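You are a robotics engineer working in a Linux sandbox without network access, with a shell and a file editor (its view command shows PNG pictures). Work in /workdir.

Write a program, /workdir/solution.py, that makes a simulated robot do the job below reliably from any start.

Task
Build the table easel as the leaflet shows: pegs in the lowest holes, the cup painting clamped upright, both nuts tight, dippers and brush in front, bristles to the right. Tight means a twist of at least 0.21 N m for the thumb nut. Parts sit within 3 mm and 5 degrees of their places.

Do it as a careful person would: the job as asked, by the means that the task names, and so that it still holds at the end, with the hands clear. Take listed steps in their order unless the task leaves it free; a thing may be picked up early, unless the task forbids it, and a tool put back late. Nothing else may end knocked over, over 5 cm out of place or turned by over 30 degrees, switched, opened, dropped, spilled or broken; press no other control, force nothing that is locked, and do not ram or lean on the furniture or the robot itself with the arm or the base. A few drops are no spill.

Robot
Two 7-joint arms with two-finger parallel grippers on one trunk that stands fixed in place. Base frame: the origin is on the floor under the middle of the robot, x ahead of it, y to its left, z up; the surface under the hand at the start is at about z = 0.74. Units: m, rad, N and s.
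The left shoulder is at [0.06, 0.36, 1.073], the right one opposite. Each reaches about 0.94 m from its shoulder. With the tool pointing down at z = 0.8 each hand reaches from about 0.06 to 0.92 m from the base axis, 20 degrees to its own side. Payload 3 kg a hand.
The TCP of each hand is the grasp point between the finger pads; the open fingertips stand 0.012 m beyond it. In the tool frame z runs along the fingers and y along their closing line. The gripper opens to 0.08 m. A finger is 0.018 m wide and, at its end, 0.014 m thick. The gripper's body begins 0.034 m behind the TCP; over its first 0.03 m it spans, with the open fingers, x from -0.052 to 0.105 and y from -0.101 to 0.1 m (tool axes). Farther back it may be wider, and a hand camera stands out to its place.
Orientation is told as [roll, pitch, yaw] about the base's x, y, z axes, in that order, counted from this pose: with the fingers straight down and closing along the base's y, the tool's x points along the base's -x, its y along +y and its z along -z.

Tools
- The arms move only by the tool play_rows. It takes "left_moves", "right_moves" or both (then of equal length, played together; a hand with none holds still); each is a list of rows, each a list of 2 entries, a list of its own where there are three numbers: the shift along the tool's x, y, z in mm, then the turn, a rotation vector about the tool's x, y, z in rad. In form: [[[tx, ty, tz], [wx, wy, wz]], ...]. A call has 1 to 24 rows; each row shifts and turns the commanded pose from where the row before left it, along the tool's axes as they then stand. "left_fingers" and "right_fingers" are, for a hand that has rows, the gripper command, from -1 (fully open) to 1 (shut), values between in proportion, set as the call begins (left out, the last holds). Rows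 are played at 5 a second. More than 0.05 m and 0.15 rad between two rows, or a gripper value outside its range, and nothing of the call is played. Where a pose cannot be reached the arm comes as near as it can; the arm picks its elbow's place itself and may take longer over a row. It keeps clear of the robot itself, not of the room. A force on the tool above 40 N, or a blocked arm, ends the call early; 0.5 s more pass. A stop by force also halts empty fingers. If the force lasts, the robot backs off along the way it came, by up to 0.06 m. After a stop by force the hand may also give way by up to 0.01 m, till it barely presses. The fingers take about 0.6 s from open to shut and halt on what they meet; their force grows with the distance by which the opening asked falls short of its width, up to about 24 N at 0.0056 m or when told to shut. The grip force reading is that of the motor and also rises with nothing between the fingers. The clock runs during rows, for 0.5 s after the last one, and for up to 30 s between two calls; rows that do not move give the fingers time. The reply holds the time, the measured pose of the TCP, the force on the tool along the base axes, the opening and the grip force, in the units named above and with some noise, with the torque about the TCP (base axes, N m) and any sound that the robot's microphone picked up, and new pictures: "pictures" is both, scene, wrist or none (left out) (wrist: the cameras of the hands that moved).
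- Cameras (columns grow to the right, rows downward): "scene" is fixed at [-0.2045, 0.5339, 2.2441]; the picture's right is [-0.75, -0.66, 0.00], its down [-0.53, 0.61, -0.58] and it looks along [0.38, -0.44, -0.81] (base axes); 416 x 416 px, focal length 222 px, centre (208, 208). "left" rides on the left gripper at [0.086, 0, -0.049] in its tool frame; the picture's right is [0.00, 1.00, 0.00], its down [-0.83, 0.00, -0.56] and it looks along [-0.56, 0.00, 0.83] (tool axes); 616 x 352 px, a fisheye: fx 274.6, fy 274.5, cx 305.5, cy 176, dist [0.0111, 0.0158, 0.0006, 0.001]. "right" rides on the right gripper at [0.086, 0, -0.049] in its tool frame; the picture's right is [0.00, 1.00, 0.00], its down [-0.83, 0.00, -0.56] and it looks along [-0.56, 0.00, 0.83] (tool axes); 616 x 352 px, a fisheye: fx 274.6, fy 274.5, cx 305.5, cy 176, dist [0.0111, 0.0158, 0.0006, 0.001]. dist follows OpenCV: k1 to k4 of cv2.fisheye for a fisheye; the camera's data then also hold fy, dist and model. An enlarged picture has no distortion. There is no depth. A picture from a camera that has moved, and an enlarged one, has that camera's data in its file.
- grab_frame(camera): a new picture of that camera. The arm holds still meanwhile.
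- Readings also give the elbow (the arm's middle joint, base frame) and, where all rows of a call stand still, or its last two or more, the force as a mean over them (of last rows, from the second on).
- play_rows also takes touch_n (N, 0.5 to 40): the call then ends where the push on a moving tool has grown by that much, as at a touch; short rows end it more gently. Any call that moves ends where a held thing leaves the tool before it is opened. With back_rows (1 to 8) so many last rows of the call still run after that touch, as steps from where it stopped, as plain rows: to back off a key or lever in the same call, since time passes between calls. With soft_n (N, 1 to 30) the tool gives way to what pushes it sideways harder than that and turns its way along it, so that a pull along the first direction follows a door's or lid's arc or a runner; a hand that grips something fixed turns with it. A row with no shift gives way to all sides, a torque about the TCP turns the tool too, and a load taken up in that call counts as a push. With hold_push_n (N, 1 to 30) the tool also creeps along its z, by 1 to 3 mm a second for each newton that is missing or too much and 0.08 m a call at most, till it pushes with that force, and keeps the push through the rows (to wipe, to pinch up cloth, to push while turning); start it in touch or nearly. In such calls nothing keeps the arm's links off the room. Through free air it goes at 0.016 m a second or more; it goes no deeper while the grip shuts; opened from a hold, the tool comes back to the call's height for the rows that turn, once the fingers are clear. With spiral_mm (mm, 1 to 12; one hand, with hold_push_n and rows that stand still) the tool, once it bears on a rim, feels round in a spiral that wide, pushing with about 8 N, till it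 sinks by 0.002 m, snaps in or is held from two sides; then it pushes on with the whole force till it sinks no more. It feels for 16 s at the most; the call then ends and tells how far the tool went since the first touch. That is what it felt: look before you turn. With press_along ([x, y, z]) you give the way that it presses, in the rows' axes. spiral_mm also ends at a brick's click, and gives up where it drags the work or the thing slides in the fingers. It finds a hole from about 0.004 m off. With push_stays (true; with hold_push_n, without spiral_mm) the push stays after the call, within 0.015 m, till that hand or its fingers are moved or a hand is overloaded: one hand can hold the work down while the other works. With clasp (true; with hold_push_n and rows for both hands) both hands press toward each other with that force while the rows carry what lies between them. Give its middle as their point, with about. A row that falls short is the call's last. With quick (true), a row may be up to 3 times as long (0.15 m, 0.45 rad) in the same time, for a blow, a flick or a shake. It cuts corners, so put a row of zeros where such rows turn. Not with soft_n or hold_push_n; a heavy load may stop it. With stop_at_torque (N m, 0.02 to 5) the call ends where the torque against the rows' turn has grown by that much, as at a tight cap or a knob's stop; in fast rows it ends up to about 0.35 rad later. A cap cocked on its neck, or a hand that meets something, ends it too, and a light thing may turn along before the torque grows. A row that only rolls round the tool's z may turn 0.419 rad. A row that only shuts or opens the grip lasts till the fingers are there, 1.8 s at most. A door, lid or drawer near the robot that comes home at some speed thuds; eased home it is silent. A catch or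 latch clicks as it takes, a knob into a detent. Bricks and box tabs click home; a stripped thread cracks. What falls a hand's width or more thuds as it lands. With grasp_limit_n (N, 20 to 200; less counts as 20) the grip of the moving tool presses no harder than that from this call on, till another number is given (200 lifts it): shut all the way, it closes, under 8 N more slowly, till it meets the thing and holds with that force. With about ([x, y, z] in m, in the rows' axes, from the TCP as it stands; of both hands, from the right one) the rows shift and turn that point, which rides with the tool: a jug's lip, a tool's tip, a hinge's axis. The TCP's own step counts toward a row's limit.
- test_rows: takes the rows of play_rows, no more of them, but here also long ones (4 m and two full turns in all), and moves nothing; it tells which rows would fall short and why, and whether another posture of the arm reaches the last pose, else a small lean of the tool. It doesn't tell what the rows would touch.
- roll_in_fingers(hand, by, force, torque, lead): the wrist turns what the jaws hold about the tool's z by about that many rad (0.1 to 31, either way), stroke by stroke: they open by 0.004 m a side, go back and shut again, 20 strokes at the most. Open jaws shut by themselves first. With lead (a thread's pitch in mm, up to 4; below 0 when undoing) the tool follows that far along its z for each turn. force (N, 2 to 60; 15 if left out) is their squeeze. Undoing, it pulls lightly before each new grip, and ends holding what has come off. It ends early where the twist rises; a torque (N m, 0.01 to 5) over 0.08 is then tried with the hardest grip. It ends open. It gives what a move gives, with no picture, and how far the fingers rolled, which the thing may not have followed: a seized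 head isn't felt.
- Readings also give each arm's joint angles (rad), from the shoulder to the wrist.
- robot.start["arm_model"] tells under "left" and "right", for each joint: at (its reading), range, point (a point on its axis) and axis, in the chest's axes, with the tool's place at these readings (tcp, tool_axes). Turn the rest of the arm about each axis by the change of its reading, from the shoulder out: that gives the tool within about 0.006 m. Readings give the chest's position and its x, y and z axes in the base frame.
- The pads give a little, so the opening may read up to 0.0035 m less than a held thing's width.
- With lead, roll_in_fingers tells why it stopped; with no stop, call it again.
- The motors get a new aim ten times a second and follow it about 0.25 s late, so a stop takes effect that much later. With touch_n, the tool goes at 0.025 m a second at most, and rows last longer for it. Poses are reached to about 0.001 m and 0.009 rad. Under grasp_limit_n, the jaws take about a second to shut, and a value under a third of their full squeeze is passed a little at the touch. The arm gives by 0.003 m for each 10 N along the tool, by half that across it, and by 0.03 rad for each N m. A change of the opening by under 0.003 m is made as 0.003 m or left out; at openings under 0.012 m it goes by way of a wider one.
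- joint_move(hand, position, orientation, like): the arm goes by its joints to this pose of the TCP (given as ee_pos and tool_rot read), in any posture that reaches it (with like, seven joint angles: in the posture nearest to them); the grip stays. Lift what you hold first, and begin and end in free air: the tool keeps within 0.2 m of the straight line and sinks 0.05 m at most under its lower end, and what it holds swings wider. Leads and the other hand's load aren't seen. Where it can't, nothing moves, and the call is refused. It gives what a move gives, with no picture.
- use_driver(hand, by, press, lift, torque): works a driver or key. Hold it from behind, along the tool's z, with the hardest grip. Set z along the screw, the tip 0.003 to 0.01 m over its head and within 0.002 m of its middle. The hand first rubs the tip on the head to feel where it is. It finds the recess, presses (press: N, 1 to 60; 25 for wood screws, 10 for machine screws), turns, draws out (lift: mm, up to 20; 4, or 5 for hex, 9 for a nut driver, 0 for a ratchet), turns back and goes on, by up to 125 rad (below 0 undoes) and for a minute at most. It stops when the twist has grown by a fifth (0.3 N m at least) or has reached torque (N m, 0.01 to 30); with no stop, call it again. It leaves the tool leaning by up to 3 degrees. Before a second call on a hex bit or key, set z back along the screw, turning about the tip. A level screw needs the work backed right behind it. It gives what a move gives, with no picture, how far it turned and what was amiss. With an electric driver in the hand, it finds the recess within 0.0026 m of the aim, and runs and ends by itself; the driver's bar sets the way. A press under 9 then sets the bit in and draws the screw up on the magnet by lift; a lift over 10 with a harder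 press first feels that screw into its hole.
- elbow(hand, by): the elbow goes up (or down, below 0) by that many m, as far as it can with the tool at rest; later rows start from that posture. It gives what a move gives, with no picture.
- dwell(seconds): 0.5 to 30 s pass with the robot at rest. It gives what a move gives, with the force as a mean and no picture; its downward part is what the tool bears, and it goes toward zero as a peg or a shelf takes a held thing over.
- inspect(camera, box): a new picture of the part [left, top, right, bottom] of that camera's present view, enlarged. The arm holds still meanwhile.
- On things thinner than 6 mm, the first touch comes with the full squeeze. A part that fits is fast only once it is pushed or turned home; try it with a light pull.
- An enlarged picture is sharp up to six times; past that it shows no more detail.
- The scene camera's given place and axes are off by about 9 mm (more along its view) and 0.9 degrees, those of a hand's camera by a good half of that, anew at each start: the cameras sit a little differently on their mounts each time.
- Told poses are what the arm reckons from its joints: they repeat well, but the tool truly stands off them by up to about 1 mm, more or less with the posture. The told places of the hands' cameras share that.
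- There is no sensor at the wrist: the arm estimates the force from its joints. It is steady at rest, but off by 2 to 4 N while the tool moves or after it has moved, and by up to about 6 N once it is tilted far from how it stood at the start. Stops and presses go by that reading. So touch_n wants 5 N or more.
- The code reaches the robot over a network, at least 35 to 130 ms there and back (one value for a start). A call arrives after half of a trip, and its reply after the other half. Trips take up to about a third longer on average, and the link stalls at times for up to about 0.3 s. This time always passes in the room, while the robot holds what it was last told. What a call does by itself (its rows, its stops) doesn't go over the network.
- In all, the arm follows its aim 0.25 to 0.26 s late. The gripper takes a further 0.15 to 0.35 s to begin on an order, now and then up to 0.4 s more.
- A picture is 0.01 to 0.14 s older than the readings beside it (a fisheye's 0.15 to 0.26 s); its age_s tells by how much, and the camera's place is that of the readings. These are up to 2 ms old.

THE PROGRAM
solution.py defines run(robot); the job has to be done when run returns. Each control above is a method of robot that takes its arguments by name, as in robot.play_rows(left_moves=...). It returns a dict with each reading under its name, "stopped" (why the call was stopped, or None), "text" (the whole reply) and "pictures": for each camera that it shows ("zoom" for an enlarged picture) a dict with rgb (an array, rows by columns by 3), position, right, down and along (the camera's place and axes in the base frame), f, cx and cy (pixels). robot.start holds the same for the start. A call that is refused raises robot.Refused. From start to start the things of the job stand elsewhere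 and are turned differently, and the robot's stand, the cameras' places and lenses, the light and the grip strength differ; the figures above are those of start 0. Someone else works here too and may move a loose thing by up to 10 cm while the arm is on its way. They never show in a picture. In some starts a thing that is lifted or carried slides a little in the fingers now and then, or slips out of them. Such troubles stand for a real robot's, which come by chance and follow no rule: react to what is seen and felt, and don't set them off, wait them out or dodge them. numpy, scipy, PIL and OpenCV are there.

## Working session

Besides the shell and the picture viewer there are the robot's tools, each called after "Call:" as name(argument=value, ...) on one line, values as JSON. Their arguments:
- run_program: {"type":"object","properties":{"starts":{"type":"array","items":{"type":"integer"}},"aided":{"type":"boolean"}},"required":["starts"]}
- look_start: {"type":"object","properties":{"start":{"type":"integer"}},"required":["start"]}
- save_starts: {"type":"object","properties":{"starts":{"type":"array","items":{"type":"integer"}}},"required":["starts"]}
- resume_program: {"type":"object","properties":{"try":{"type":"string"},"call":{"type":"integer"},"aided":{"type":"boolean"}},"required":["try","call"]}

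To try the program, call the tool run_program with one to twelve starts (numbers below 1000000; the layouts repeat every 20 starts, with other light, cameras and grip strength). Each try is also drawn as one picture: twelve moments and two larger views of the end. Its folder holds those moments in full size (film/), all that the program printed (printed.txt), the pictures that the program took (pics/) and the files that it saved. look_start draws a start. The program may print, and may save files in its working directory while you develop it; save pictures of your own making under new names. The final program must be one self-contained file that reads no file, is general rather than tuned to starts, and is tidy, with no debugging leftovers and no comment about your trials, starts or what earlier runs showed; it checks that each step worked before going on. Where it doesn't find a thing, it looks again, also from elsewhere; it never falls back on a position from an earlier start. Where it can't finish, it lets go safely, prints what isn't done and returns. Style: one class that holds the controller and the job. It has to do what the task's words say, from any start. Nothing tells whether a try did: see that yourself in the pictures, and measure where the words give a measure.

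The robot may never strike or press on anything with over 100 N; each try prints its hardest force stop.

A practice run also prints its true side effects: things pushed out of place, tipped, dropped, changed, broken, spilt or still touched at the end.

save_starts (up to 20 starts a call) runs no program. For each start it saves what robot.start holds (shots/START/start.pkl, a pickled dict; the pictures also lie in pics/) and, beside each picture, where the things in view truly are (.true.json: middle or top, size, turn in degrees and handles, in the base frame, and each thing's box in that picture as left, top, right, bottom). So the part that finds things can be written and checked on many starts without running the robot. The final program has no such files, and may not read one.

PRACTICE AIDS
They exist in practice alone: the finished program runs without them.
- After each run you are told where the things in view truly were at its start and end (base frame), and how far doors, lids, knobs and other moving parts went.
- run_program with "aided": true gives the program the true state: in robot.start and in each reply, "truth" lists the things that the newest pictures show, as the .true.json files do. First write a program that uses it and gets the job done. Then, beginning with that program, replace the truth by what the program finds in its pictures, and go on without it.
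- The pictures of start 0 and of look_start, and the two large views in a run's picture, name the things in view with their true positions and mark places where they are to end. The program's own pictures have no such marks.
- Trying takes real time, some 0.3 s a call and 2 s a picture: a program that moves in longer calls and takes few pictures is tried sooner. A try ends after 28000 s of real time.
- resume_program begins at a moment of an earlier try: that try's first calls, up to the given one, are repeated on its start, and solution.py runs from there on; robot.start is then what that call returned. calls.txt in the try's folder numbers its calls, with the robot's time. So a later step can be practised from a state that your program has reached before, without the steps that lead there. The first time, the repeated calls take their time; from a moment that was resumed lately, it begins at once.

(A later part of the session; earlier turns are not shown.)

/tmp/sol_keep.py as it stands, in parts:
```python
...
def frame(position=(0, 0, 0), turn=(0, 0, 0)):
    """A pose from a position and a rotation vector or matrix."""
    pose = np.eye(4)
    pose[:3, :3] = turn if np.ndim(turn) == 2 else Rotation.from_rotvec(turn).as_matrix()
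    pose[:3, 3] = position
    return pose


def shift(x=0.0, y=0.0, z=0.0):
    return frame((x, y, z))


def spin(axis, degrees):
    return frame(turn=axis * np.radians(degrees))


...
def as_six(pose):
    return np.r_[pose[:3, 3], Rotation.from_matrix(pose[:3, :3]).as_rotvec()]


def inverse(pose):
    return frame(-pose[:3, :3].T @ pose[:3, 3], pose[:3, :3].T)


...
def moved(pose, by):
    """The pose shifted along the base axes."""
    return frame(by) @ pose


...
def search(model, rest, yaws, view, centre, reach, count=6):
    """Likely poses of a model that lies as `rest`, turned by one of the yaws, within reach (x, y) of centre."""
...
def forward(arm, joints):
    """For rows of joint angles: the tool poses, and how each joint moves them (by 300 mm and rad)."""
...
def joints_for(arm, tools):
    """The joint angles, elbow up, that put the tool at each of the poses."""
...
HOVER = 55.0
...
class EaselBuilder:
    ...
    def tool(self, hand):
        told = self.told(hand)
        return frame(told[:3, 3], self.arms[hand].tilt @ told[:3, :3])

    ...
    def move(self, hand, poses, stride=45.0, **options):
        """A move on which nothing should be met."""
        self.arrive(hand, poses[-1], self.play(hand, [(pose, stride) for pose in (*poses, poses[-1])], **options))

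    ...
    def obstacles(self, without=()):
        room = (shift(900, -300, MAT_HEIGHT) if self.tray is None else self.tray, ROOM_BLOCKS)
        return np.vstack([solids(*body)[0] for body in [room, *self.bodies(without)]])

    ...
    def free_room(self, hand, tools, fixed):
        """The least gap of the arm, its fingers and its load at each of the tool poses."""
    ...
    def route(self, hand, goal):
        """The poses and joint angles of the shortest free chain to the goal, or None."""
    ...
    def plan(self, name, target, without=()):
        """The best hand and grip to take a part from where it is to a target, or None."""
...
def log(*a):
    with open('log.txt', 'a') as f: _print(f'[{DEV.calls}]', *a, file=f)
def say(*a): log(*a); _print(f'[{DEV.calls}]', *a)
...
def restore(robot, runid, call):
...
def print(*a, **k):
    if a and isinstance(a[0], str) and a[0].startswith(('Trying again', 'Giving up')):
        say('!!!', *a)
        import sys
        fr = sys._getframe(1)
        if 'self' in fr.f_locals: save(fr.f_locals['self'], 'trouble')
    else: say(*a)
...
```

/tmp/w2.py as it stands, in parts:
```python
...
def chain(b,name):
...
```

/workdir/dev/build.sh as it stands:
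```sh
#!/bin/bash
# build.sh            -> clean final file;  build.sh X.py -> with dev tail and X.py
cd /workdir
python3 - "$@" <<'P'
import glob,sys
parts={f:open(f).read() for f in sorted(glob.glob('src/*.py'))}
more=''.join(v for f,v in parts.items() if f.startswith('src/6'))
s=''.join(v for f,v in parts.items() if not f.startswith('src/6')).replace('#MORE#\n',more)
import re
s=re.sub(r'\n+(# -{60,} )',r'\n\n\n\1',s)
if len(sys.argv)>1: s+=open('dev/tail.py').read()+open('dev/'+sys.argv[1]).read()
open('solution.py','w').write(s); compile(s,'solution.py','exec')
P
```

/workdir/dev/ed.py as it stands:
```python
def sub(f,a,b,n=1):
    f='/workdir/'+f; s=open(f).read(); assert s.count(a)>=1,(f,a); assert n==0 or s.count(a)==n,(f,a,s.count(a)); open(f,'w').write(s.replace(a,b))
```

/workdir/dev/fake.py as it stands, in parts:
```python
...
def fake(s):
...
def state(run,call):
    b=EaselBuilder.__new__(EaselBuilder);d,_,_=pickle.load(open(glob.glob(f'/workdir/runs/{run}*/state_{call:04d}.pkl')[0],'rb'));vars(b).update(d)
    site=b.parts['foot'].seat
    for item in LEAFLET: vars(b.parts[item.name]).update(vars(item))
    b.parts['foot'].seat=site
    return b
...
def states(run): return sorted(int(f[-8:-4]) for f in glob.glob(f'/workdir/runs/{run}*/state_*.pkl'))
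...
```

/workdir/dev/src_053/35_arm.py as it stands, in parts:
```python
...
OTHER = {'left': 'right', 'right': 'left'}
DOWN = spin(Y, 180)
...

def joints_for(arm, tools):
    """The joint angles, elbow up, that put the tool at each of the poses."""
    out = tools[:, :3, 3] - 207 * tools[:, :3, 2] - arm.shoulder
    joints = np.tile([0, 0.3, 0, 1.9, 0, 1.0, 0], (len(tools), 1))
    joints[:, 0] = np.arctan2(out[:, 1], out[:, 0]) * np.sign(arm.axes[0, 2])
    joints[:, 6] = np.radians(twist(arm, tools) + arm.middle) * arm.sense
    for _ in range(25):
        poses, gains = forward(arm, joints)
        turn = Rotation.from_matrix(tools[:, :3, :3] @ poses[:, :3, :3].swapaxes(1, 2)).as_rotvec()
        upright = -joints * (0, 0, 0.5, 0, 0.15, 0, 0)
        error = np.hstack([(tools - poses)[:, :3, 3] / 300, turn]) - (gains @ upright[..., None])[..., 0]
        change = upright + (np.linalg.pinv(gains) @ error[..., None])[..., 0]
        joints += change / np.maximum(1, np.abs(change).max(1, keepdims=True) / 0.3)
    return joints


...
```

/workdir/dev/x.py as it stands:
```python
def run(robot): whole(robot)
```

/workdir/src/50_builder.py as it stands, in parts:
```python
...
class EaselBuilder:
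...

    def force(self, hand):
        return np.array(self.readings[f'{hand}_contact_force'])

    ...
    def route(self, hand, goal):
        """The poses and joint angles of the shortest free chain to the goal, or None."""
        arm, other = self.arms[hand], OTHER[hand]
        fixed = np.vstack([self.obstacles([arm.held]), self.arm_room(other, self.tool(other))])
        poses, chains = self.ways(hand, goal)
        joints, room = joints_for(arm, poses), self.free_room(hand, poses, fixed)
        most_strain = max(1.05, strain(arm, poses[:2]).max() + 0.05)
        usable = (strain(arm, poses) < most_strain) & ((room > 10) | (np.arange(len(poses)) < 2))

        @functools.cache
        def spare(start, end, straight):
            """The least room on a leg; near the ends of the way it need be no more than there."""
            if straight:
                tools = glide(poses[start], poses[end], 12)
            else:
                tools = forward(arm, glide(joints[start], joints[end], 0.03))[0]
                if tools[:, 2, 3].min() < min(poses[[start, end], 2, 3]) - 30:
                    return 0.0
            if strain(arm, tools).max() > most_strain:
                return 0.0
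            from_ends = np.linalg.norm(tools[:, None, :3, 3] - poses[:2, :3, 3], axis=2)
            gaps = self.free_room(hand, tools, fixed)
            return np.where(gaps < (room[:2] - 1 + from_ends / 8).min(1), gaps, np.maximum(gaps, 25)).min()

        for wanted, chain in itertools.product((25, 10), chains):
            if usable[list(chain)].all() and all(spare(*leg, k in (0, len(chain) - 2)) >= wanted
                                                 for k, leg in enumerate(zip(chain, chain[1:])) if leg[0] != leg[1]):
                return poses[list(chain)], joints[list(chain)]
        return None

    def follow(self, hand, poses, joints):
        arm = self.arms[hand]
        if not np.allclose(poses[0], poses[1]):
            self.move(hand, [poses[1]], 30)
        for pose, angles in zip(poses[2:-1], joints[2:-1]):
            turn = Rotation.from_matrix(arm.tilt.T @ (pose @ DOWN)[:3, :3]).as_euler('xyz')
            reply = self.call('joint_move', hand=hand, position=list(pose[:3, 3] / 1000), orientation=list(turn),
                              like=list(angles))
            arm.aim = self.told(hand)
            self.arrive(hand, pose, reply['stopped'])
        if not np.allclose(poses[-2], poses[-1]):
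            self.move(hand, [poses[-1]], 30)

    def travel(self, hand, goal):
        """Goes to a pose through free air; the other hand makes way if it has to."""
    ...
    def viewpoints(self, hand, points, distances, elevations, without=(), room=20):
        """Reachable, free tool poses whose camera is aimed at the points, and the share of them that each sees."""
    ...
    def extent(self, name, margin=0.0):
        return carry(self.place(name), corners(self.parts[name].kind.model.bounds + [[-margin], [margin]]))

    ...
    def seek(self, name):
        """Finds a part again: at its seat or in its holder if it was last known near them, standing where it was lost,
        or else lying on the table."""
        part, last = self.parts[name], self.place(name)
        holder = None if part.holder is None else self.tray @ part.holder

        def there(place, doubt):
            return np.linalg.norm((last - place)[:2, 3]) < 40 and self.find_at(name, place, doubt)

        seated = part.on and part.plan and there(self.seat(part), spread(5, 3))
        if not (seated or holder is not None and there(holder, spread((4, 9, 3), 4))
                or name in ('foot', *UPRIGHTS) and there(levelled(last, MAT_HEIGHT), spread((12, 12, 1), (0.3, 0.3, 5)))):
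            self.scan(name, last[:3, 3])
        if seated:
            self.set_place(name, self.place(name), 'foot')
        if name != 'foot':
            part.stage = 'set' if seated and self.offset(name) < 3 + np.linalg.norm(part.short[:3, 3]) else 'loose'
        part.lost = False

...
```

```bash
cd /workdir; cat > /tmp/r1.py <<'P'
exec(open('/workdir/dev/fake.py').read())
import sys
for run,st in (('058_start147',134),('058_start146',141)):
    b=state(run,st);arm=b.arms['right'];q=np.array(b.readings['right_joint angles'])
    p=b.plan('left nut',b.parts['left nut']);goal=p.tool@shift(z=-HOVER)
    poses,joints=b.route('right',goal)
    print(run,'actual',q);print(poses[:,:3,3]);print(joints);print('fk err',[as_six(inverse(a)@c) for a,c in zip(forward(arm,joints)[0],poses)])
    fixed=b.obstacles()
    for nm,a in(('model',joints[1]),('actual',q)):
        tools=forward(arm,np.linspace(a,joints[2],12))[0]
        print(nm);[print('   ',t[:3,3],t[:3,2],f'{g:.0f}') for t,g in zip(tools,b.free_room('right',tools,fixed))]
P
python3 /tmp/r1.py; sed -n 133,140p runs/058_start147/calls.txt | cut -c1-400
```

```text
058_start147 actual [ 1.45  0.88 -0.75  1.84 -0.27  0.17  1.29]
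[[ 592.5   125.    851.4 ]
 [ 540.75   77.86  870.  ]
 [ 688.92 -262.48  822.89]
 [ 688.92 -262.48  822.89]]
[[ 1.02  0.72 -0.3   1.76 -1.06  0.36  1.8 ]
 [ 0.93  0.5  -0.18  2.01 -1.35  0.41  2.01]
 [ 0.25  0.57 -0.09  2.05 -0.2   0.29  0.62]
 [ 0.25  0.57 -0.09  2.05 -0.2   0.29  0.62]]
fk err [array([ 0., -0.,  0.,  0.,  0., -0.]), array([ 0., -0.,  0.,  0.,  0., -0.]), array([ 0.,  0.,  0.,  0.,  0., -0.]), array([ 0.,  0.,  0.,  0.,  0., -0.])]
model
    [540.75  77.86 870.  ] [ 0.66 -0.   -0.75] 40
    [560.47  51.24 864.4 ] [ 0.62 -0.05 -0.79] 40
    [579.07  23.89 859.17] [ 0.57 -0.08 -0.82] 40
    [596.55  -4.23 854.27] [ 0.53 -0.11 -0.84] 40
    [612.9  -33.19 849.68] [ 0.48 -0.12 -0.87] 40
    [628.1  -63.03 845.36] [ 0.43 -0.13 -0.89] 40
    [642.05 -93.82 841.28] [ 0.39 -0.13 -0.91] 32
    [ 654.66 -125.59  837.4 ] [ 0.35 -0.13 -0.93] 30
    [ 665.81 -158.36  833.66] [ 0.32 -0.12 -0.94] 34
    [ 675.35 -192.13  830.03] [ 0.29 -0.1  -0.95] 32
    [ 683.11 -226.86  826.46] [ 0.27 -0.09 -0.96] 40
    [ 688.92 -262.48  822.89] [ 0.25 -0.07 -0.97] 35
actual
    [592.68 125.91 852.37] [ 0.66 -0.01 -0.75] 40
    [614.46  84.51 839.31] [ 0.61 -0.05 -0.79] 17
    [632.24  44.19 828.43] [ 0.57 -0.08 -0.82] 10
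    [646.6    5.17 819.74] [ 0.52 -0.11 -0.85] 4
    [658.08 -32.42 813.23] [ 0.47 -0.12 -0.87] 19
    [667.16 -68.58 808.87] [ 0.43 -0.13 -0.9 ] 16
    [ 674.25 -103.38  806.59] [ 0.38 -0.13 -0.91] 10
    [ 679.69 -136.95  806.32] [ 0.35 -0.12 -0.93] 7
    [ 683.74 -169.46  807.95] [ 0.32 -0.11 -0.94] 9
    [ 686.57 -201.1   811.36] [ 0.29 -0.1  -0.95] 28
    [ 688.28 -232.05  816.39] [ 0.27 -0.08 -0.96] 31
    [ 688.92 -262.48  822.89] [ 0.25 -0.07 -0.97] 35
058_start146 actual [ 1.51  0.88 -0.81  1.96 -0.09  0.08  1.13]
[[ 587.9    95.2   849.8 ]
 [ 466.74   -9.3   870.  ]
 [ 699.19 -222.31  823.  ]
 [ 699.19 -222.31  823.  ]]
[[ 0.99  0.66 -0.3   1.84 -1.18  0.33  1.88]
 [ 0.78  0.26 -0.05  2.36 -1.67  0.44  2.29]
 [ 0.21  0.65 -0.    1.8  -0.    0.69 -0.05]
 [ 0.21  0.65 -0.    1.8  -0.    0.69 -0.05]]
fk err [array([ 0.01, -0.  ,  0.01,  0.  ,  0.  , -0.  ]), array([ 0., -0.,  0.,  0.,  0., -0.]), array([ 0.,  0.,  0., -0.,  0., -0.]), array([ 0.,  0.,  0., -0.,  0., -0.])]
model
    [466.74  -9.3  870.  ] [ 0.65  0.   -0.76] 40
    [498.38 -22.69 869.4 ] [ 0.63 -0.08 -0.77] 40
    [528.03 -38.91 867.81] [ 0.59 -0.15 -0.79] 40
    [555.39 -57.41 865.21] [ 0.53 -0.21 -0.82] 40
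    [580.27 -77.56 861.65] [ 0.47 -0.25 -0.85] 40
    [602.66 -98.76 857.22] [ 0.39 -0.28 -0.88] 40
    [ 622.67 -120.42  852.06] [ 0.31 -0.28 -0.91] 32
    [ 640.57 -142.05  846.34] [ 0.23 -0.26 -0.94] 27
    [ 656.72 -163.24  840.31] [ 0.16 -0.22 -0.96] 32
    [ 671.54 -183.73  834.21] [ 0.09 -0.17 -0.98] 30
    [ 685.54 -203.4   828.34] [ 0.04 -0.09 -1.  ] 29
    [ 699.19 -222.31  823.  ] [ 0.  0. -1.] 30
actual
    [587.66  94.83 849.04] [ 0.65  0.   -0.76] 40
    [606.82  60.05 830.71] [ 0.6  -0.06 -0.8 ] 20
    [622.57  26.56 815.47] [ 0.53 -0.1  -0.84] 13
    [635.6   -5.39 803.43] [ 0.46 -0.14 -0.88] 3
    [646.53 -35.76 794.65] [ 0.39 -0.16 -0.91] 1
    [655.96 -64.62 789.17] [ 0.32 -0.16 -0.93] -5
    [664.34 -92.19 786.99] [ 0.25 -0.16 -0.96] -6
    [ 672.06 -118.77  788.07] [ 0.19 -0.14 -0.97] -4
    [ 679.36 -144.7   792.33] [ 0.13 -0.11 -0.99] -9
    [ 686.34 -170.37  799.67] [ 0.08 -0.08 -0.99] 0
    [ 692.99 -196.13  809.96] [ 0.03 -0.04 -1.  ] 13
    [ 699.19 -222.31  823.  ] [ 0.  0. -1.] 30
133 256.6 s play_rows
134 256.7 s inspect
135 258.5 s play_rows
136 261.6 s joint_move
137 261.7 s inspect
138 262.9 s play_rows
139 265.3 s play_rows
140 266.5 s play_rows
```

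View /workdir/runs/058_start147/film.png

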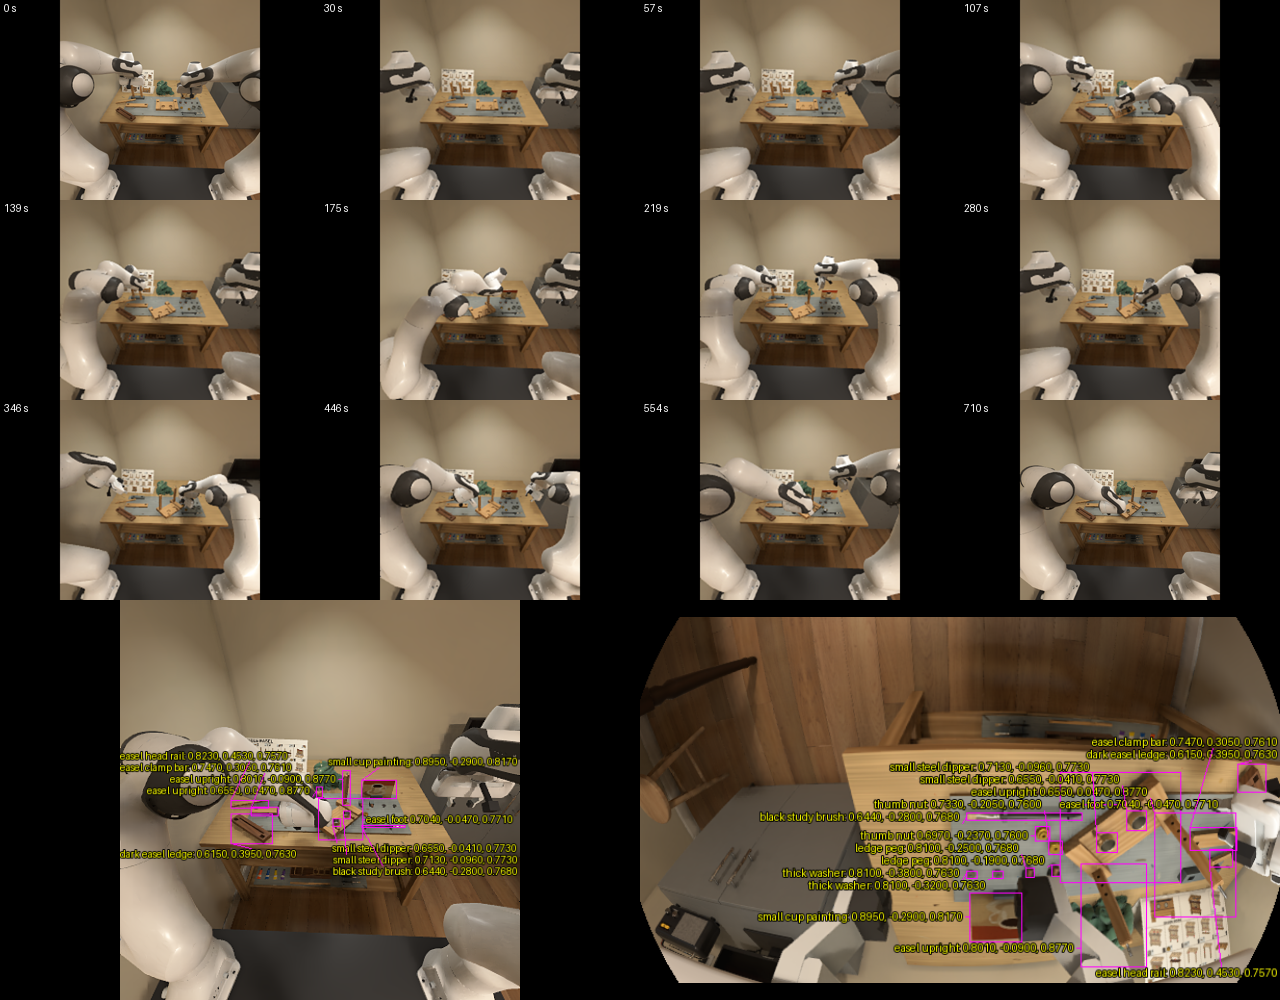

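```bash
cd /workdir; cat > dev/e1.py <<'P'
def run(robot):
    b = restore(robot, '058_start146', 141); arm = b.arms['right']
    p = b.plan('left nut', b.parts['left nut']); goal = p.tool @ shift(z=-HOVER)
    poses, joints = b.route('right', goal)
    b.move('right', [poses[1]], 30)
    q = np.array(b.readings['right_joint angles']); say('actual', q, 'model', joints[1])
    tools = forward(arm, np.linspace(q, joints[2], 12))[0]
    for t, g in zip(tools, b.free_room('right', tools, b.obstacles())): say(t[:3, 3], round(g))
P
dev/build.sh e1.py; grep -h -B14 "slipped" runs/04[0-57]_*/log.txt runs/05[4-7]_*/log.txt | grep -E "fingers .* 0 |PUT|slipped|STOP" | cut -c1-200; grep -H -E "slipped" runs/04[0-57]_*/printed.txt runs/05[3-7]_*/printed.txt | cut -c1-160
```

```text
[245]    fingers left 0 48.5 43.1 F [-1.   0.2  1.6]
[246] PUT clamp
[247]    STOP stopped in row 5 (left hand): the held thing left the tool; the commanded pose is now the measured one
[247] !!! Trying again: the clamp slipped out of the fingers.
[282]    fingers left 0 23.099999999999998 34.3 F [ 1.1 -1.3 -1.2]
[283] PUT rail
[284]    STOP stopped (left hand): the held thing left the tool; the commanded pose is now the measured one
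[284] !!! Trying again: the rail slipped out of the fingers.
[346]    fingers right 0 20.7 21.1 F [ 0.7 -1.  -0.1]
[347] PUT right washer
[350]    STOP stopped (right hand): the held thing left the tool; the commanded pose is now the measured one
[350] !!! Trying again: the right washer slipped out of the fingers.
[185]    fingers left 0 48.300000000000004 39.7 F [-0.7  0.   0.3]
[186]    STOP stopped in row 9 (left hand): the held thing left the tool; the commanded pose is now the measured one
[186] PUT clamp
[187] !!! Trying again: the clamp slipped out of the fingers.
[277]    fingers left 0 23.099999999999998 33.1 F [-2.3  1.2  2.2]
[278]    STOP stopped in row 9 (left hand): the held thing left the tool; the commanded pose is now the measured one
[278] !!! Trying again: the rail slipped out of the fingers.
[494]    fingers right 0 35.2 42.7 F [-1.5 -0.6  1.6]
[495] PUT left dipper
[497]    STOP stopped (right hand): the held thing left the tool; the commanded pose is now the measured one
[497] !!! Trying again: the left dipper slipped out of the fingers.
[94]    fingers left 0 23.900000000000002 41.1 F [-0.4 -0.5  0.3]
[95]    STOP stopped in row 11 (left hand): the held thing left the tool; the commanded pose is now the measured one
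[95] !!! Trying again: the left upright slipped out of the fingers.
runs/042_start119/printed.txt:[247] !!! Trying again: the clamp slipped out of the fingers.
runs/042_start125/printed.txt:[284] !!! Trying again: the rail slipped out of the fingers.
runs/042_start129/printed.txt:[350] !!! Trying again: the right washer slipped out of the fingers.
runs/042_start133/printed.txt:[187] !!! Trying again: the clamp slipped out of the fingers.
runs/047_start160/printed.txt:[278] !!! Trying again: the rail slipped out of the fingers.
runs/047_start167/printed.txt:[497] !!! Trying again: the left dipper slipped out of the fingers.
runs/053_start200/printed.txt:Trying again: the right upright slipped out of the fingers.
runs/053_start203/printed.txt:Trying again: the right dipper slipped out of the fingers.
runs/053_start205/printed.txt:Trying again: the left dipper slipped out of the fingers.
runs/057_start203/printed.txt:[95] !!! Trying again: the left upright slipped out of the fingers.
```

Call:
resume_program(try="058_start146", call=141)

```text
start 146: the program ran to its end; ended at 275 s after 1 calls; force stops 0; side effects: none; picture: runs/059_start146/film.png
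truly, at the start (base frame, m): easel foot middle [0.735, -0.037, 0.771], turned 130.0 degrees; easel upright middle [0.894, 0.327, 0.877], turned -93.0 degrees; ledge peg middle [0.785, -0.227, 0.768], turned -93.0 degrees; thick washer middle [0.777, -0.357, 0.763], turned -93.0 degrees; small steel dipper middle [0.692, -0.352, 0.767], turned -93.0 degrees; easel upright middle [0.888, 0.227, 0.877], turned -93.0 degrees; ledge peg middle [0.782, -0.287, 0.768], turned -93.0 degrees; thick washer middle [0.773, -0.417, 0.763], turned -93.0 degrees; small steel dipper middle [0.674, -0.415, 0.767], turned -159.0 degrees; dark easel ledge middle [0.604, 0.324, 0.76], turned -90.0 degrees; small cup painting middle [0.864, -0.332, 0.817], turned -93.0 degrees; easel clamp bar middle [0.751, 0.271, 0.761], turned -93.0 degrees; easel head rail middle [0.823, 0.266, 0.758], turned -93.0 degrees; black study brush middle [0.615, -0.307, 0.768], turned -93.0 degrees; thumb nut middle [0.7, -0.222, 0.76], turned -93.0 degrees; thumb nut middle [0.696, -0.282, 0.76], turned -93.0 degrees
truly, at the end (base frame, m): easel foot middle [0.668, -0.009, 0.771], turned -63.0 degrees; easel upright middle [0.654, 0.096, 0.877], turned 117.0 degrees; ledge peg middle [0.785, -0.227, 0.768], turned -93.0 degrees; thick washer middle [0.777, -0.357, 0.763], turned -93.0 degrees; small steel dipper middle [0.692, -0.352, 0.767], turned -93.0 degrees; easel upright middle [0.745, -0.082, 0.877], turned -63.0 degrees; ledge peg middle [0.782, -0.287, 0.768], turned -93.0 degrees; thick washer middle [0.773, -0.417, 0.763], turned -93.0 degrees; small steel dipper middle [0.674, -0.415, 0.767], turned -159.0 degrees; dark easel ledge middle [0.604, 0.324, 0.76], turned -90.0 degrees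; small cup painting middle [0.864, -0.332, 0.817], turned -93.0 degrees; easel clamp bar middle [0.751, 0.271, 0.761], turned -93.0 degrees; easel head rail middle [0.823, 0.266, 0.758], turned -93.0 degrees; black study brush middle [0.615, -0.307, 0.768], turned -93.0 degrees; thumb nut middle [0.7, -0.222, 0.76], turned -93.0 degrees; thumb nut middle [0.696, -0.282, 0.76], turned -93.0 degrees
[142] actual [ 1.97  0.71 -1.12  2.54 -0.06 -0.14  1.16] model [ 0.79  0.26 -0.05  2.36 -1.67  0.44  2.29]
[142] [467.61 -10.53 869.32] 40
[142] [491.32 -27.47 846.28] 40
[142] [512.81 -44.74 825.32] 39
[142] [532.62 -61.87 807.11] 31
[142] [551.42 -78.64 792.29] 19
[142] [569.94 -95.1  781.46] 3
[142] [ 588.86 -111.59  775.13] 1
[142] [ 608.74 -128.71  773.76] -3
[142] [ 629.89 -147.33  777.68] -8
[142] [ 652.31 -168.45  787.13] -14
[142] [ 675.65 -193.11  802.23] 5
[142] [ 699.19 -222.31  823.  ] 30
```

```bash
cd /workdir; cat > /tmp/r2.py <<'P'
exec(open('/workdir/dev/fake.py').read())
import re
def track(arm,tools,joints,pull=0.0,n=25,damp=0.0):
    joints=np.array(joints,float);start=forward(arm,joints)[0]
    for k in range(n+3):
        poses,gains=forward(arm,joints);aim=start+(tools-start)*min(1,(k+1)/n)
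        turn=Rotation.from_matrix(tools[:,:3,:3]@poses[:,:3,:3].swapaxes(1,2)).as_rotvec()
        upright=-joints*(0,0,0.5,0,0.15,0,0)*pull
        error=np.hstack([(aim-poses)[:,:3,3]/300,turn])-(gains@upright[...,None])[...,0]
        change=upright+(np.linalg.pinv(gains)@error[...,None])[...,0]
        joints+=change/np.maximum(1,np.abs(change).max(1,keepdims=True)/0.3)
    return joints
res=[]
for f in sorted(glob.glob('runs/04[27]_*/log.txt')+glob.glob('runs/058_*/log.txt')):
    run=f.split('/')[1];b=None
    for l in open(f):
        m=re.search(r'went (\[.*?\]) (\w+) tcp.* q \[(.*?)\] t .* dq (\S+)',l)
        if m and float(m[4])>0.15:
            b=b or state(run,states(run)[0]);arm=b.arms[m[2]];q=np.array(m[3].split(),float);T=forward(arm,q[None])[0][0]
            via=frame(eval(m[1])[-1],T[:3,:3]);q0=joints_for(arm,via[None])
            e=[np.abs(track(arm,T[None],q0,p)[0]-q).max() for p in (0,0.05,0.15)]+[np.abs(track(arm,T[None],q0,0,1)[0]-q).max()]
            res.append([float(m[4])]+e)
res=np.array(res);print(res[res[:,0]>0.3]);print(np.median(res,0),np.percentile(res,90,axis=0))
P
python3 /tmp/r2.py
```

```text
[[0.5  0.17 0.17 0.17 0.18]
 [1.33 0.34 0.41 0.54 0.19]
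 [1.57 1.57 1.57 1.57 1.57]
 [0.52 0.52 0.52 0.52 0.52]
 [1.06 0.02 0.01 0.01 0.02]
 [0.32 0.01 0.04 0.09 0.04]
 [0.38 0.01 0.04 0.08 0.03]
 [2.17 0.02 0.01 0.05 0.05]
 [2.15 0.01 0.02 0.04 0.01]
 [0.33 0.02 0.01 0.02 0.03]
 [1.93 0.01 0.   0.01 0.03]
 [0.35 0.05 0.05 0.05 0.06]
 [0.39 0.12 0.11 0.1  0.14]
 [0.41 0.14 0.14 0.14 0.15]
 [0.33 0.02 0.   0.02 0.03]
 [0.37 0.02 0.05 0.1  0.03]
 [0.95 1.03 1.02 1.   1.02]
 [0.31 0.01 0.01 0.01 0.  ]
 [0.46 0.03 0.06 0.12 0.07]
 [2.13 0.03 0.05 0.07 0.  ]
 [2.1  0.01 0.03 0.06 0.01]
 [0.39 0.13 0.13 0.12 0.14]
 [0.32 0.04 0.02 0.   0.04]
 [0.35 0.01 0.02 0.07 0.03]
 [1.07 0.06 0.   0.11 0.2 ]
 [1.95 0.02 0.02 0.01 0.03]
 [0.33 0.03 0.01 0.05 0.02]
 [0.59 0.81 0.79 0.76 0.8 ]
 [0.92 0.19 0.12 0.   0.33]
 [1.6  1.6  1.6  1.6  1.6 ]
 [1.09 1.28 1.26 1.24 1.27]
 [0.78 1.   0.98 0.95 0.99]
 [2.02 0.05 0.06 0.07 0.01]
 [0.35 0.7  0.68 0.63 0.71]
 [0.43 0.43 0.42 0.41 0.43]]
[0.22 0.1  0.11 0.12 0.1 ] [1.08 0.28 0.28 0.29 0.28]
```

```bash
cd /workdir; python3 - <<'P'
exec(open('/workdir/dev/ed.py').read())
sub('src/35_arm.py','''def joints_for(arm, tools):
    """The joint angles, elbow up, that put the tool at each of the poses."""''','''def joints_for(arm, tools, start=None):
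    """The joint angles that put the tool at each of the poses: elbow up, or as a straight move from start leaves them."""''')
sub('src/35_arm.py','''    for _ in range(25):
        poses, gains''','''    if start is not None:
        joints[:] = start
    for _ in range(25):
        poses, gains''')
sub('src/35_arm.py',"upright = -joints * (0, 0, 0.5, 0, 0.15, 0, 0)","upright = -joints * (0, 0, 0.5, 0, 0.15, 0, 0) * (start is None)")
sub('src/50_builder.py','''        most_strain = max(''','''        leaving = list({chain[1] for chain in chains})
        joints[leaving] = joints_for(arm, poses[leaving], self.angles(hand))
        most_strain = max(''')
sub('src/50_builder.py',"min(poses[[start, end], 2, 3]) - 30:","min(poses[[start, end], 2, 3]) - 40:")
sub('src/50_builder.py','''    def follow(self, hand, poses, joints):
        arm = self.arms[hand]
        if not np.allclose(poses[0], poses[1]):
            self.move(hand, [poses[1]], 30)
''','''    def follow(self, hand, poses, joints):
        """Goes along a route. If its first leg leaves the arm in another posture than foreseen, the rest is planned anew."""
        arm = self.arms[hand]
        if not np.allclose(poses[0], poses[1]):
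            self.move(hand, [poses[1]], 30)
            if np.abs(self.angles(hand) - joints[1]).max() > 0.15:
                return self.travel(hand, poses[-1])
''')
sub('src/50_builder.py','''    def force(self, hand):''','''    def angles(self, hand):
        return np.array(self.readings[f'{hand}_joint angles'])

    def force(self, hand):''')
P
cat > /tmp/r3.py <<'P'
exec(open('/workdir/dev/fake.py').read())
import re
def setq(b,hand,q):
    T=forward(b.arms[hand],q[None])[0][0]
    b.readings[hand+'_joint angles']=list(q);b.readings[hand+'_ee_pos']=list(T[:3,3]/1000);b.readings[hand+'_tool_rot']=list(Rotation.from_matrix((T@DOWN)[:3,:3]).as_euler('xyz'))
for f in sorted(glob.glob('runs/047_*/log.txt')+glob.glob('runs/058_*/log.txt')+glob.glob('runs/040_start4*/log.txt')):
    run=f.split('/')[1]
    for l in open(f):
        m=re.search(r'\[(\d+)\] +went (\[.*?\]) (\w+) tcp.* q \[(.*?)\] t .* dq (\S+)',l)
        if m and float(m[5])>0.55:
            hand=m[3];q=np.array(m[4].split(),float)
            try:
                st=min(s for s in states(run) if s>=int(m[1]));b=state(run,st)
            except Exception as e: continue
            for a in b.arms.values(): a.park=frame(a.shoulder*(1,1.12,1)+(350,0,50))@DOWN
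            setq(b,hand,q);o=OTHER[hand];setq(b,o,joints_for(b.arms[o],b.arms[o].park[None])[0]);out=[]
            s=np.sign(b.arms[hand].shoulder[1])
            for goal in (b.arms[hand].park,shift(700,s*260,830)@DOWN,shift(740,s*230,822)@spin(Y,-23)@DOWN):
                w=b.route(hand,goal)
                out.append('NONE' if w is None else str([tuple(x) for x in w[0][1:-1,:3,3].round().astype(int).tolist()]))
            print(run,m[1],hand,m[5],b.tool(hand)[:3,3].round(),*out,flush=True)
P
python3 /tmp/r3.py
```

```text
040_start44 224 left 1.62 [466.  48. 937.] [(466, 48, 937), (410, 403, 1123)] [(466, 48, 937), (700, 260, 920)] [(466, 48, 937), (410, 403, 920), (740, 230, 822)]
040_start46 133 right 1.49 [614. -93. 839.] [(551, -123, 870), (410, -403, 1123)] [(551, -123, 839), (631, -271, 830)] [(614, -93, 839), (583, -260, 822)]
040_start46 218 left 0.94 [619. 126. 914.] [(619, 126, 914), (410, 403, 1123)] [(619, 126, 914), (631, 271, 870)] [(619, 126, 914), (671, 243, 870)]
040_start47 268 right 2.17 [632.  14. 940.] [(574, -24, 970), (410, -403, 1123)] [(632, 14, 940), (542, -285, 870)] [(632, 14, 940), (671, -243, 870)]
040_start48 101 right 1.38 [588. 120. 846.] [(536, 73, 870), (410, -403, 1123)] [(536, 73, 846), (700, -260, 830)] [(536, 73, 846), (740, -230, 822)]
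040_start48 215 left 1.68 [474.  44. 934.] [(474, 44, 934), (410, 403, 1123)] [(474, 44, 934), (542, 285, 870)] [(474, 44, 934), (410, 403, 970), (740, 230, 822)]
047_start167 277 right 2.13 [633.   9. 937.] [(574, -29, 970), (410, -403, 1123)] [(633, 9, 937), (542, -285, 870)] [(633, 9, 937), (671, -243, 870)]
047_start167 287 right 2.1 [632.  12. 938.] [(573, -26, 970), (410, -403, 1123)] [(632, 12, 938), (542, -285, 870)] [(632, 12, 938), (583, -260, 870)]
047_start170 263 right 1.07 [617.  12. 942.] [(617, 12, 942), (410, -403, 1123)] [(558, -27, 942), (700, -260, 830)] [(617, 12, 942), (671, -243, 870)]
047_start177 103 right 0.59 [593. 112. 851.] [(540, 65, 870), (410, -403, 1123)] [(540, 65, 920), (700, -260, 830)] [(540, 65, 920), (740, -230, 822)]
047_start178 266 right 0.92 [607.  20. 944.] [(607, 20, 944), (410, -403, 1123)] [(550, -20, 944), (700, -260, 830)] [(607, 20, 944), (671, -243, 870)]
058_start141 233 left 1.6 [467. 235. 893.] [(467, 235, 893), (410, 403, 1123)] [(467, 235, 893), (700, 260, 830)] [(467, 235, 893), (740, 230, 822)]
058_start146 130 right 1.09 [586.  95. 848.] [(533, 49, 870), (410, -403, 1123)] [(533, 49, 1020), (700, -260, 830)] [(533, 49, 870), (583, -260, 870)]
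058_start147 124 right 0.78 [589. 130. 852.] [(538, 82, 870), (410, -403, 1123)] [(538, 82, 970), (700, -260, 830)] [(538, 82, 970), (740, -230, 822)]
058_start147 359 right 2.02 [654. -45. 827.] [(654, -45, 827), (410, -403, 1123)] [(654, -45, 827), (700, -260, 830)] [(654, -45, 870), (740, -230, 822)]
```

```bash
cd /workdir; cat > /tmp/r4.py <<'P'
__name__='x'
exec(open('/workdir/dev/fake.py').read())
def setq(b,hand,q):
    T=forward(b.arms[hand],q[None])[0][0]
    b.readings[hand+'_joint angles']=list(q);b.readings[hand+'_ee_pos']=list(T[:3,3]/1000);b.readings[hand+'_tool_rot']=list(Rotation.from_matrix((T@DOWN)[:3,:3]).as_euler('xyz'))
b=state('058_start146',190);b.shunned=[]
pts=b.extent('foot')
t,s=b.viewpoints('left',pts,(260,340),(30,45,60),['foot']);print(len(t),s.max() if len(t) else 0,[b.route('left',x) is not None for x in t])
g=moved(b.parts['left nut'].plan.tool,80*Z);print(b.route('right',g)[0][:,:3,3]);setq(b,'right',joints_for(b.arms['right'],g[None])[0])
t,s=b.viewpoints('left',pts,(260,340),(30,45,60),['foot']);print(len(t),s.max() if len(t) else 0,[b.route('left',x) is not None for x in t[:10]])
P
python3 /tmp/r4.py; sed -n '/def viewpoints/,/def look/p' src/50_builder.py; awk '/DROP left upright/,/FAILED left upright/' runs/058_start158/log.txt | grep -E "SEEK|found|sought|detect|obs|!!!" | cut -c1-200 | head -40
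```

```text
0 0 []
[[ 654.7    98.5  1026.  ]
 [ 654.7    98.5  1026.  ]
 [ 645.84 -241.06 1020.  ]
 [ 714.43 -227.12  848.  ]]
21 0.75 [True, True, True, True, True, True, True, True, True, True]
    def viewpoints(self, hand, points, distances, elevations, without=(), room=20):
        """Reachable, free tool poses whose camera is aimed at the points, and the share of them that each sees."""
        arm, middle = self.arms[hand], points.mean(0)
        tools = np.array([frame(middle) @ spin(Z, yaw) @ spin(Y, elevation) @ frame(turn=np.c_[Y, Z, X])
                          @ shift(z=-distance) @ inverse(arm.lens)
                          for yaw, elevation, distance in itertools.product(range(0, 360, 15), elevations, distances)])
        tools = tools[strain(arm, tools) < 0.8]
        tools = tools[self.free_room(hand, tools, self.surroundings(hand, [arm.held])) >= room]
        screens = self.bodies(without)
        if self.arms[OTHER[hand]].held:
            screens += self.hand_bodies(OTHER[hand])
        eyes = np.repeat((tools @ arm.lens)[:, :3, 3], len(points), 0)
        targets = np.tile(points, (len(tools), 1))
        blocked = np.any([hidden(carry(inverse(pose), targets), carry(inverse(pose), eyes), blocks)
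                          for pose, blocks in screens], 0)
        return tools, 1 - blocked.reshape(len(tools), len(points)).mean(1)

    def look(self, points, distances, elevations, without=(), margin=0.0, doubt=9 * np.eye(3), unlike=()):
[97] !!! Trying again: the left upright slipped out of the fingers.
[97] SEEK left upright [809.86 394.7  854.84] [-0.11 -0.39 -3.26]
[104]    detect [0.39 0.37 0.31 0.28 0.27 0.22]
[104]    detect [0.41 0.4  0.39 0.3  0.24 0.13]
[104]    detect [0.49 0.4  0.4  0.38 0.38 0.37]
[104]    detect [0.67 0.63 0.54 0.44 0.41 0.38]
[104]    detect [0.38 0.36 0.29 0.25 0.22 0.18]
[104]    detect [0.4  0.36 0.26 0.17 0.16 0.14]
[106]    detect [0.37 0.35 0.32 0.3  0.22 0.21]
[106]    detect [0.36 0.31 0.29 0.29 0.23]
[106]    detect [0.38 0.37 0.36 0.36 0.35 0.35]
[106]    detect [0.43 0.42 0.41 0.38 0.36 0.35]
[106]    detect [0.35 0.34 0.31 0.28 0.25 0.12]
[106]    detect [0.3  0.29 0.28 0.25 0.18 0.17]
[106] found left upright NOT
[109]    detect [0.33 0.32 0.31 0.28 0.26 0.21]
[109]    detect [0.38 0.33 0.32 0.25 0.24 0.19]
[109]    detect [0.41 0.39 0.33 0.33 0.33 0.32]
[109]    detect [0.51 0.36 0.36 0.34 0.33 0.33]
[109]    detect [0.39 0.31 0.25 0.22 0.2  0.19]
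[109]    detect [0.38 0.33 0.31 0.2  0.16 0.16]
[109] found left upright NOT
[111]    detect [0.4  0.38 0.25 0.24 0.21 0.2 ]
[111]    detect [0.41 0.33 0.31 0.29 0.27 0.26]
[111]    detect [0.4  0.39 0.37 0.35 0.35 0.34]
[111]    detect [0.67 0.6  0.55 0.45 0.41 0.38]
[111]    detect [0.4  0.4  0.29 0.24 0.22 0.21]
[111]    detect [0.41 0.32 0.3  0.3  0.29 0.24]
[113]    detect [0.28 0.27 0.27 0.26 0.25 0.22]
[113]    detect [0.33 0.32 0.3  0.29 0.29 0.28]
[113]    detect [0.42 0.41 0.32 0.32 0.3  0.3 ]
[113]    detect [0.41 0.33 0.32 0.32 0.32 0.32]
[113]    detect [0.3  0.29 0.25 0.25 0.24 0.19]
[113]    detect [0.38 0.36 0.34 0.27 0.26 0.21]
[113] found left upright NOT
[115]    detect [0.28 0.22 0.21 0.19 0.15 0.12]
[115]    detect [0.35 0.25 0.23 0.23 0.18 0.17]
[115]    detect [0.34 0.34 0.32 0.32 0.32 0.32]
[115]    detect [0.5  0.5  0.46 0.32 0.32 0.32]
[115]    detect [0.38 0.35 0.26 0.24 0.2  0.15]
```

```bash
cd /workdir; python3 - <<'P'
exec(open('/workdir/dev/ed.py').read())
sub('src/50_builder.py','''        holder = None if part.holder is None else self.tray @ part.holder

''','''        holder = None if part.holder is None else self.tray @ part.holder
        for hand, arm in self.arms.items():
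            if arm.held:
                self.travel(hand, moved(self.parts[arm.held].plan.tool, 80 * Z))

''')
sub('src/50_builder.py','''or else lying on the table."""''','''or else lying on the table. A hand with a load first goes back to where it took that, out of the view."""''')
P
awk '/DROP left dipper/,/END/' runs/058_start147/log.txt | grep -E "SEEK|found|sought|TAKE|PUT|fingers|!!!|obs|off seat" | cut -c1-170 | head -90; echo;  awk '/DROP left dipper/,/END/' runs/058_start148/log.txt | grep -E "SEEK|found|sought|TAKE|PUT|fingers|!!!|obs|off seat" | cut -c1-170 | head -60
```

```text
[273]    fingers right 45.4 45.199999999999996 0.0 F [0.7 0.7 1.8]
[276]    fingers right 46 46.1 0.0 F [0.7 0.7 1.7]
[276] !!! Trying again: the left dipper slipped out of the fingers.
[276] SEEK left dipper [ 715.26 -204.65  825.83] [-0.52  0.54 19.02]
[278]    fingers right 80.0 80.10000000000001 0.1 F [ 0.   0.1 -0.9]
[279] found left dipper [ 659.49 -209.97  770.  ] [90.    0.   49.77]
[285]    obs left dipper [ 659.62 -209.41  769.97] [88.65 -0.02 47.99]
[285]    obs left dipper [ 659.64 -208.98  769.58] [88.51 -0.03 47.72]
[285]    obs left dipper [ 659.61 -209.1   769.62] [88.97 -0.02 47.97]
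[285]    obs left dipper [ 682.25 -229.22  769.77] [-88.95   0.    49.27]
[285]    obs left dipper [ 682.3  -229.03  769.66] [-88.4   -0.01  49.7 ]
[285]    obs left dipper [ 682.2  -228.82  769.34] [-88.01  -0.02  50.03]
[285]    sought left dipper loose [ 682.2  -228.82  769.34] [-88.01  -0.02  50.03]
[285] !!! Trying again: no hand can bring the left dipper to its seat.
[285] SEEK left dipper [ 682.2  -228.82  769.34] [-88.01  -0.02  50.03]
[287] found left dipper [ 711.02 -125.54  775.82] [ 95.43  -0.11 -42.52]
[295]    obs left dipper [ 710.29 -125.91  773.27] [ 92.12  -0.32 -39.39]
[295]    obs left dipper [ 710.29 -125.91  773.27] [ 92.12  -0.32 -39.39]
[295]    obs left dipper [ 710.29 -125.91  773.27] [ 92.12  -0.32 -39.39]
[295]    obs left dipper [ 691.21 -149.1   772.16] [-87.89  -0.32 -39.45]
[295]    obs left dipper [ 691.21 -149.1   772.16] [-87.89  -0.32 -39.45]
[295]    obs left dipper [ 691.21 -149.1   772.16] [-87.89  -0.32 -39.45]
[297] found left dipper [ 657.32 -208.14  770.  ] [90.   -0.   49.28]
[307]    obs left dipper [ 658.27 -208.44  771.07] [90.44  0.   48.89]
[307]    obs left dipper [ 658.51 -208.49  770.58] [90.86 -0.   49.05]
[307]    obs left dipper [ 658.47 -208.57  770.16] [90.49 -0.   49.09]
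[307]    obs left dipper [ 680.87 -228.47  770.59] [-87.94   0.03  47.77]
[307]    obs left dipper [ 681.23 -228.39  769.66] [-87.39   0.01  48.2 ]
[307]    obs left dipper [ 681.19 -228.4   769.2 ] [-87.58   0.    48.35]
[307]    sought left dipper loose [ 658.36 -208.46  770.  ] [90.    0.   49.09]
[307] !!! Trying again: no hand can bring the left dipper to its seat.
[307] SEEK left dipper [ 658.36 -208.46  770.  ] [90.    0.   49.09]
[309] found left dipper [ 677.69 -228.4   770.  ] [  90.      0.   -131.71]
[315]    obs left dipper [ 679.96 -228.21  769.99] [  88.02    0.05 -128.61]
[315]    obs left dipper [ 680.4  -228.45  769.55] [  88.76    0.02 -129.73]
[315]    obs left dipper [ 680.49 -228.41  769.  ] [  88.61    0.02 -129.99]
[315]    obs left dipper [ 656.62 -209.3   770.91] [ -91.49    0.03 -129.46]
[315]    obs left dipper [ 657.13 -208.75  770.27] [ -91.23    0.01 -130.21]
[315]    obs left dipper [ 657.11 -208.73  769.97] [ -91.17    0.01 -130.31]
[315]    sought left dipper loose [ 657.11 -208.73  769.97] [ -91.17    0.01 -130.31]
[315] !!! Trying again: no hand can bring the left dipper to its seat.
[315] SEEK left dipper [ 657.11 -208.73  769.97] [ -91.17    0.01 -130.31]
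[317] found left dipper [ 677.58 -224.92  770.  ] [  90.      0.   -131.83]
[327]    obs left dipper [ 679.79 -226.63  773.07] [  87.65    0.   -131.79]
[327]    obs left dipper [ 680.85 -228.14  771.25] [  88.59    0.02 -131.18]
[327]    obs left dipper [ 681.25 -228.45  770.59] [  88.84    0.02 -131.13]
[327]    obs left dipper [ 657.3  -206.64  774.1 ] [ -91.78    0.01 -131.5 ]
[327]    obs left dipper [ 658.23 -208.46  771.79] [ -90.84    0.02 -130.98]
[327]    obs left dipper [ 658.4  -208.47  771.31] [ -90.99    0.02 -130.91]
[327]    sought left dipper loose [ 658.4  -208.47  771.31] [ -90.99    0.02 -130.91]
[327] TAKE left dipper right 38.1 [ 671.37 -216.64  779.74] [-14.98   0.99 -40.91] opening 46
[330]    obs left dipper [ 658.41 -210.51  771.07] [ -95.4    74.96 -135.71]
[331]    play right {'right_fingers': -0.1499999999999999} to [ 677.06 -213.18  808.36] err [ 0.14 -0.52 -0.26] [-2.52 -3.57  0.59] F [0.9 0.  2.6] w 46.1
[333]    fingers right 0 34.2 25.7 F [0.9 1.8 1.4]
[334] PUT left dipper
[342]    fingers right 46 46.199999999999996 0.0 F [-0.2  1.9  1.8]
[345]    fingers right 80.0 80.10000000000001 0.0 F [1.7 2.6 0.2]
[350]    obs left dipper [ 715.59 -484.59  757.05] [89.5  -0.   -0.16]
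[350]    obs left dipper [ 715.11 -483.69  757.94] [89.58  0.    0.42]
[350]    obs left dipper [ 714.88 -483.61  758.3 ] [90.42  0.    0.25]
[350]    obs left dipper [ 715.51 -514.59  757.31] [-90.5   -0.    -0.16]
[350]    obs left dipper [ 715.25 -514.06  757.68] [-89.88  -0.     0.38]
[350]    obs left dipper [ 714.92 -513.82  757.65] [-89.18   0.     0.19]
[350] TAKE left dipper right 17.3 [ 715.   -512.42  761.08] [ -0.    52.   -89.75] opening 46
[353]    obs left dipper [ 712.82 -483.44  757.76] [-179.97   88.69   90.22]
[354]    play right {'right_fingers': -0.1499999999999999} to [ 712.99 -536.5   778.1 ] err [0.21 0.   0.4 ] [1.11 0.38 1.04] F [-3.8 -0.8  1. ] w 46.1
[356]    fingers right 0 35.0 26.0 F [-4.   0.1  0.9]
[357] PUT left dipper
[361]    obs left dipper [657.2  -39.82 781.09] [-0.12 -1.89 47.34]
[361]    obs foot [705.72 -45.83 751.51] [ 0.06 -0.16 46.97]
[363]    obs left dipper [656.98 -40.38 781.4 ] [-0.07 -1.47 47.31]
[363]    obs foot [705.44 -45.79 751.53] [ 0.04 -0.15 47.09]
[368]    fingers right 46 45.900000000000006 0.1 F [0.6 1.  1.9]
[372]    obs left dipper [655.75 -40.62 757.61] [-0.02  0.25 46.97]
[372]    obs foot [705.22 -46.27 751.66] [-0.1  -0.06 46.97]
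[372]   off seat [0.37 0.01 0.04 0.08 0.3  0.  ]

[274]    fingers right 45.0 44.900000000000006 0.0 F [-0.7 -0.7  0.3]
[277]    fingers right 46 45.900000000000006 0.1 F [-0.5  1.2  0.5]
[277] !!! Trying again: the left dipper slipped out of the fingers.
[277] SEEK left dipper [ 716.39 -229.72  798.06] [ 0.38  0.57 30.43]
[279]    fingers right 80.0 79.9 0.1 F [ 0.5  0.8 -0.1]
[282] found left dipper [ 715.28 -230.68  752.  ] [0. 0. 0.]
[288]    obs left dipper [ 716.23 -229.57  751.61] [ 0.22 -0.08  0.  ]
[288]    obs left dipper [ 715.95 -229.59  752.28] [-0.06  0.24  0.  ]
[288]    obs left dipper [ 715.75 -229.81  752.2 ] [-0.06  0.12  0.  ]
[288]    obs left dipper [ 716.16 -229.65  781.68] [-179.99   -0.18    0.  ]
[288]    obs left dipper [ 716.04 -229.52  782.15] [179.74   0.41  -0.  ]
[288]    obs left dipper [ 715.81 -229.8   782.16] [179.85   0.34  -0.  ]
[288]    sought left dipper loose [ 715.75 -229.81  752.  ] [0. 0. 0.]
[288] TAKE left dipper right 0.2 [ 714.1  -230.26  781.7 ] [ -0. -20.  15.] opening 46
[290]    obs left dipper [ 717.97 -230.59  752.26] [ 0.05  0.12 15.  ]
[291]    play right {'right_fingers': -0.1499999999999999} to [ 706.53 -233.71  810.18] err [ 0.27 -0.69  0.12] [-1.62 -3.78 -4.6 ] F [-0.6  0.  -0.1] w 45.9
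[293]    fingers right 0 0.0 26.0 F [-1.1  0.1  0.5]
[294]    fingers right 46 46.199999999999996 0.0 F [-1.1  0.2  0.6]
[295] !!! Trying again: the left dipper is not between the fingers.
[295] SEEK left dipper [ 717.97 -230.59  752.26] [ 0.05  0.12 15.  ]
[297]    fingers right 80.0 79.9 0.2 F [ 0.4 -1.   0.1]
[298] found left dipper [ 777.1  -246.83  782.  ] [180.   0.  -0.]
[304]    obs left dipper [ 777.71 -245.36  782.01] [-179.62    0.75    0.  ]
[304]    obs left dipper [ 777.56 -245.23  782.93] [179.81   1.06   0.  ]
[304]    obs left dipper [ 777.52 -245.39  782.81] [179.86   0.81   0.  ]
[304]    obs left dipper [ 777.39 -245.17  751.89] [0.28 0.58 0.  ]
[304]    obs left dipper [ 777.33 -245.11  752.34] [0.06 0.38 0.  ]
[304]    obs left dipper [ 777.42 -245.28  752.35] [0.08 0.23 0.  ]
[304]    sought left dipper loose [ 777.42 -245.28  752.  ] [0. 0. 0.]
[304] TAKE left dipper right 0.1 [ 775.77 -245.72  781.7 ] [  0. -20.  15.] opening 46
[306]    obs left dipper [ 776.36 -245.08  751.89] [-0.01 -0.   15.  ]
[307]    play right {'right_fingers': -0.1499999999999999} to [ 764.79 -248.17  809.78] err [-0.39  1.37  0.22] [-4.86  0.32  0.43] F [-1.4 -0.4 -0.4] w 46.1
[309]    fingers right 0 34.4 37.0 F [-0.6 -0.6  0.1]
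[310] PUT left dipper
[314]    obs left dipper [627.52  55.39 783.14] [ 0.06 -3.58 30.47]
[314]    obs foot [671.82  35.47 752.29] [ 0.03  0.03 30.26]
[316]    obs left dipper [626.93  54.99 782.41] [ 0.   -2.49 30.51]
[316]    obs foot [671.11  34.88 752.39] [ 0.03  0.04 30.48]
[321]    fingers right 46 45.6 0.1 F [ 2.1 -0.7 -0.3]
[325]    obs left dipper [624.96  54.27 757.8 ] [-0.   -0.01 30.56]
[325]    obs foot [671.43  35.05 752.19] [-0.06 -0.02 30.56]
[325]   off seat [-0.25  0.17 -0.33  0.06  0.01  0.  ]
```

```bash
cd /workdir; dev/build.sh x.py; rm -rf dev/src_060; cp -r src dev/src_060
```

```text
(no output)
```

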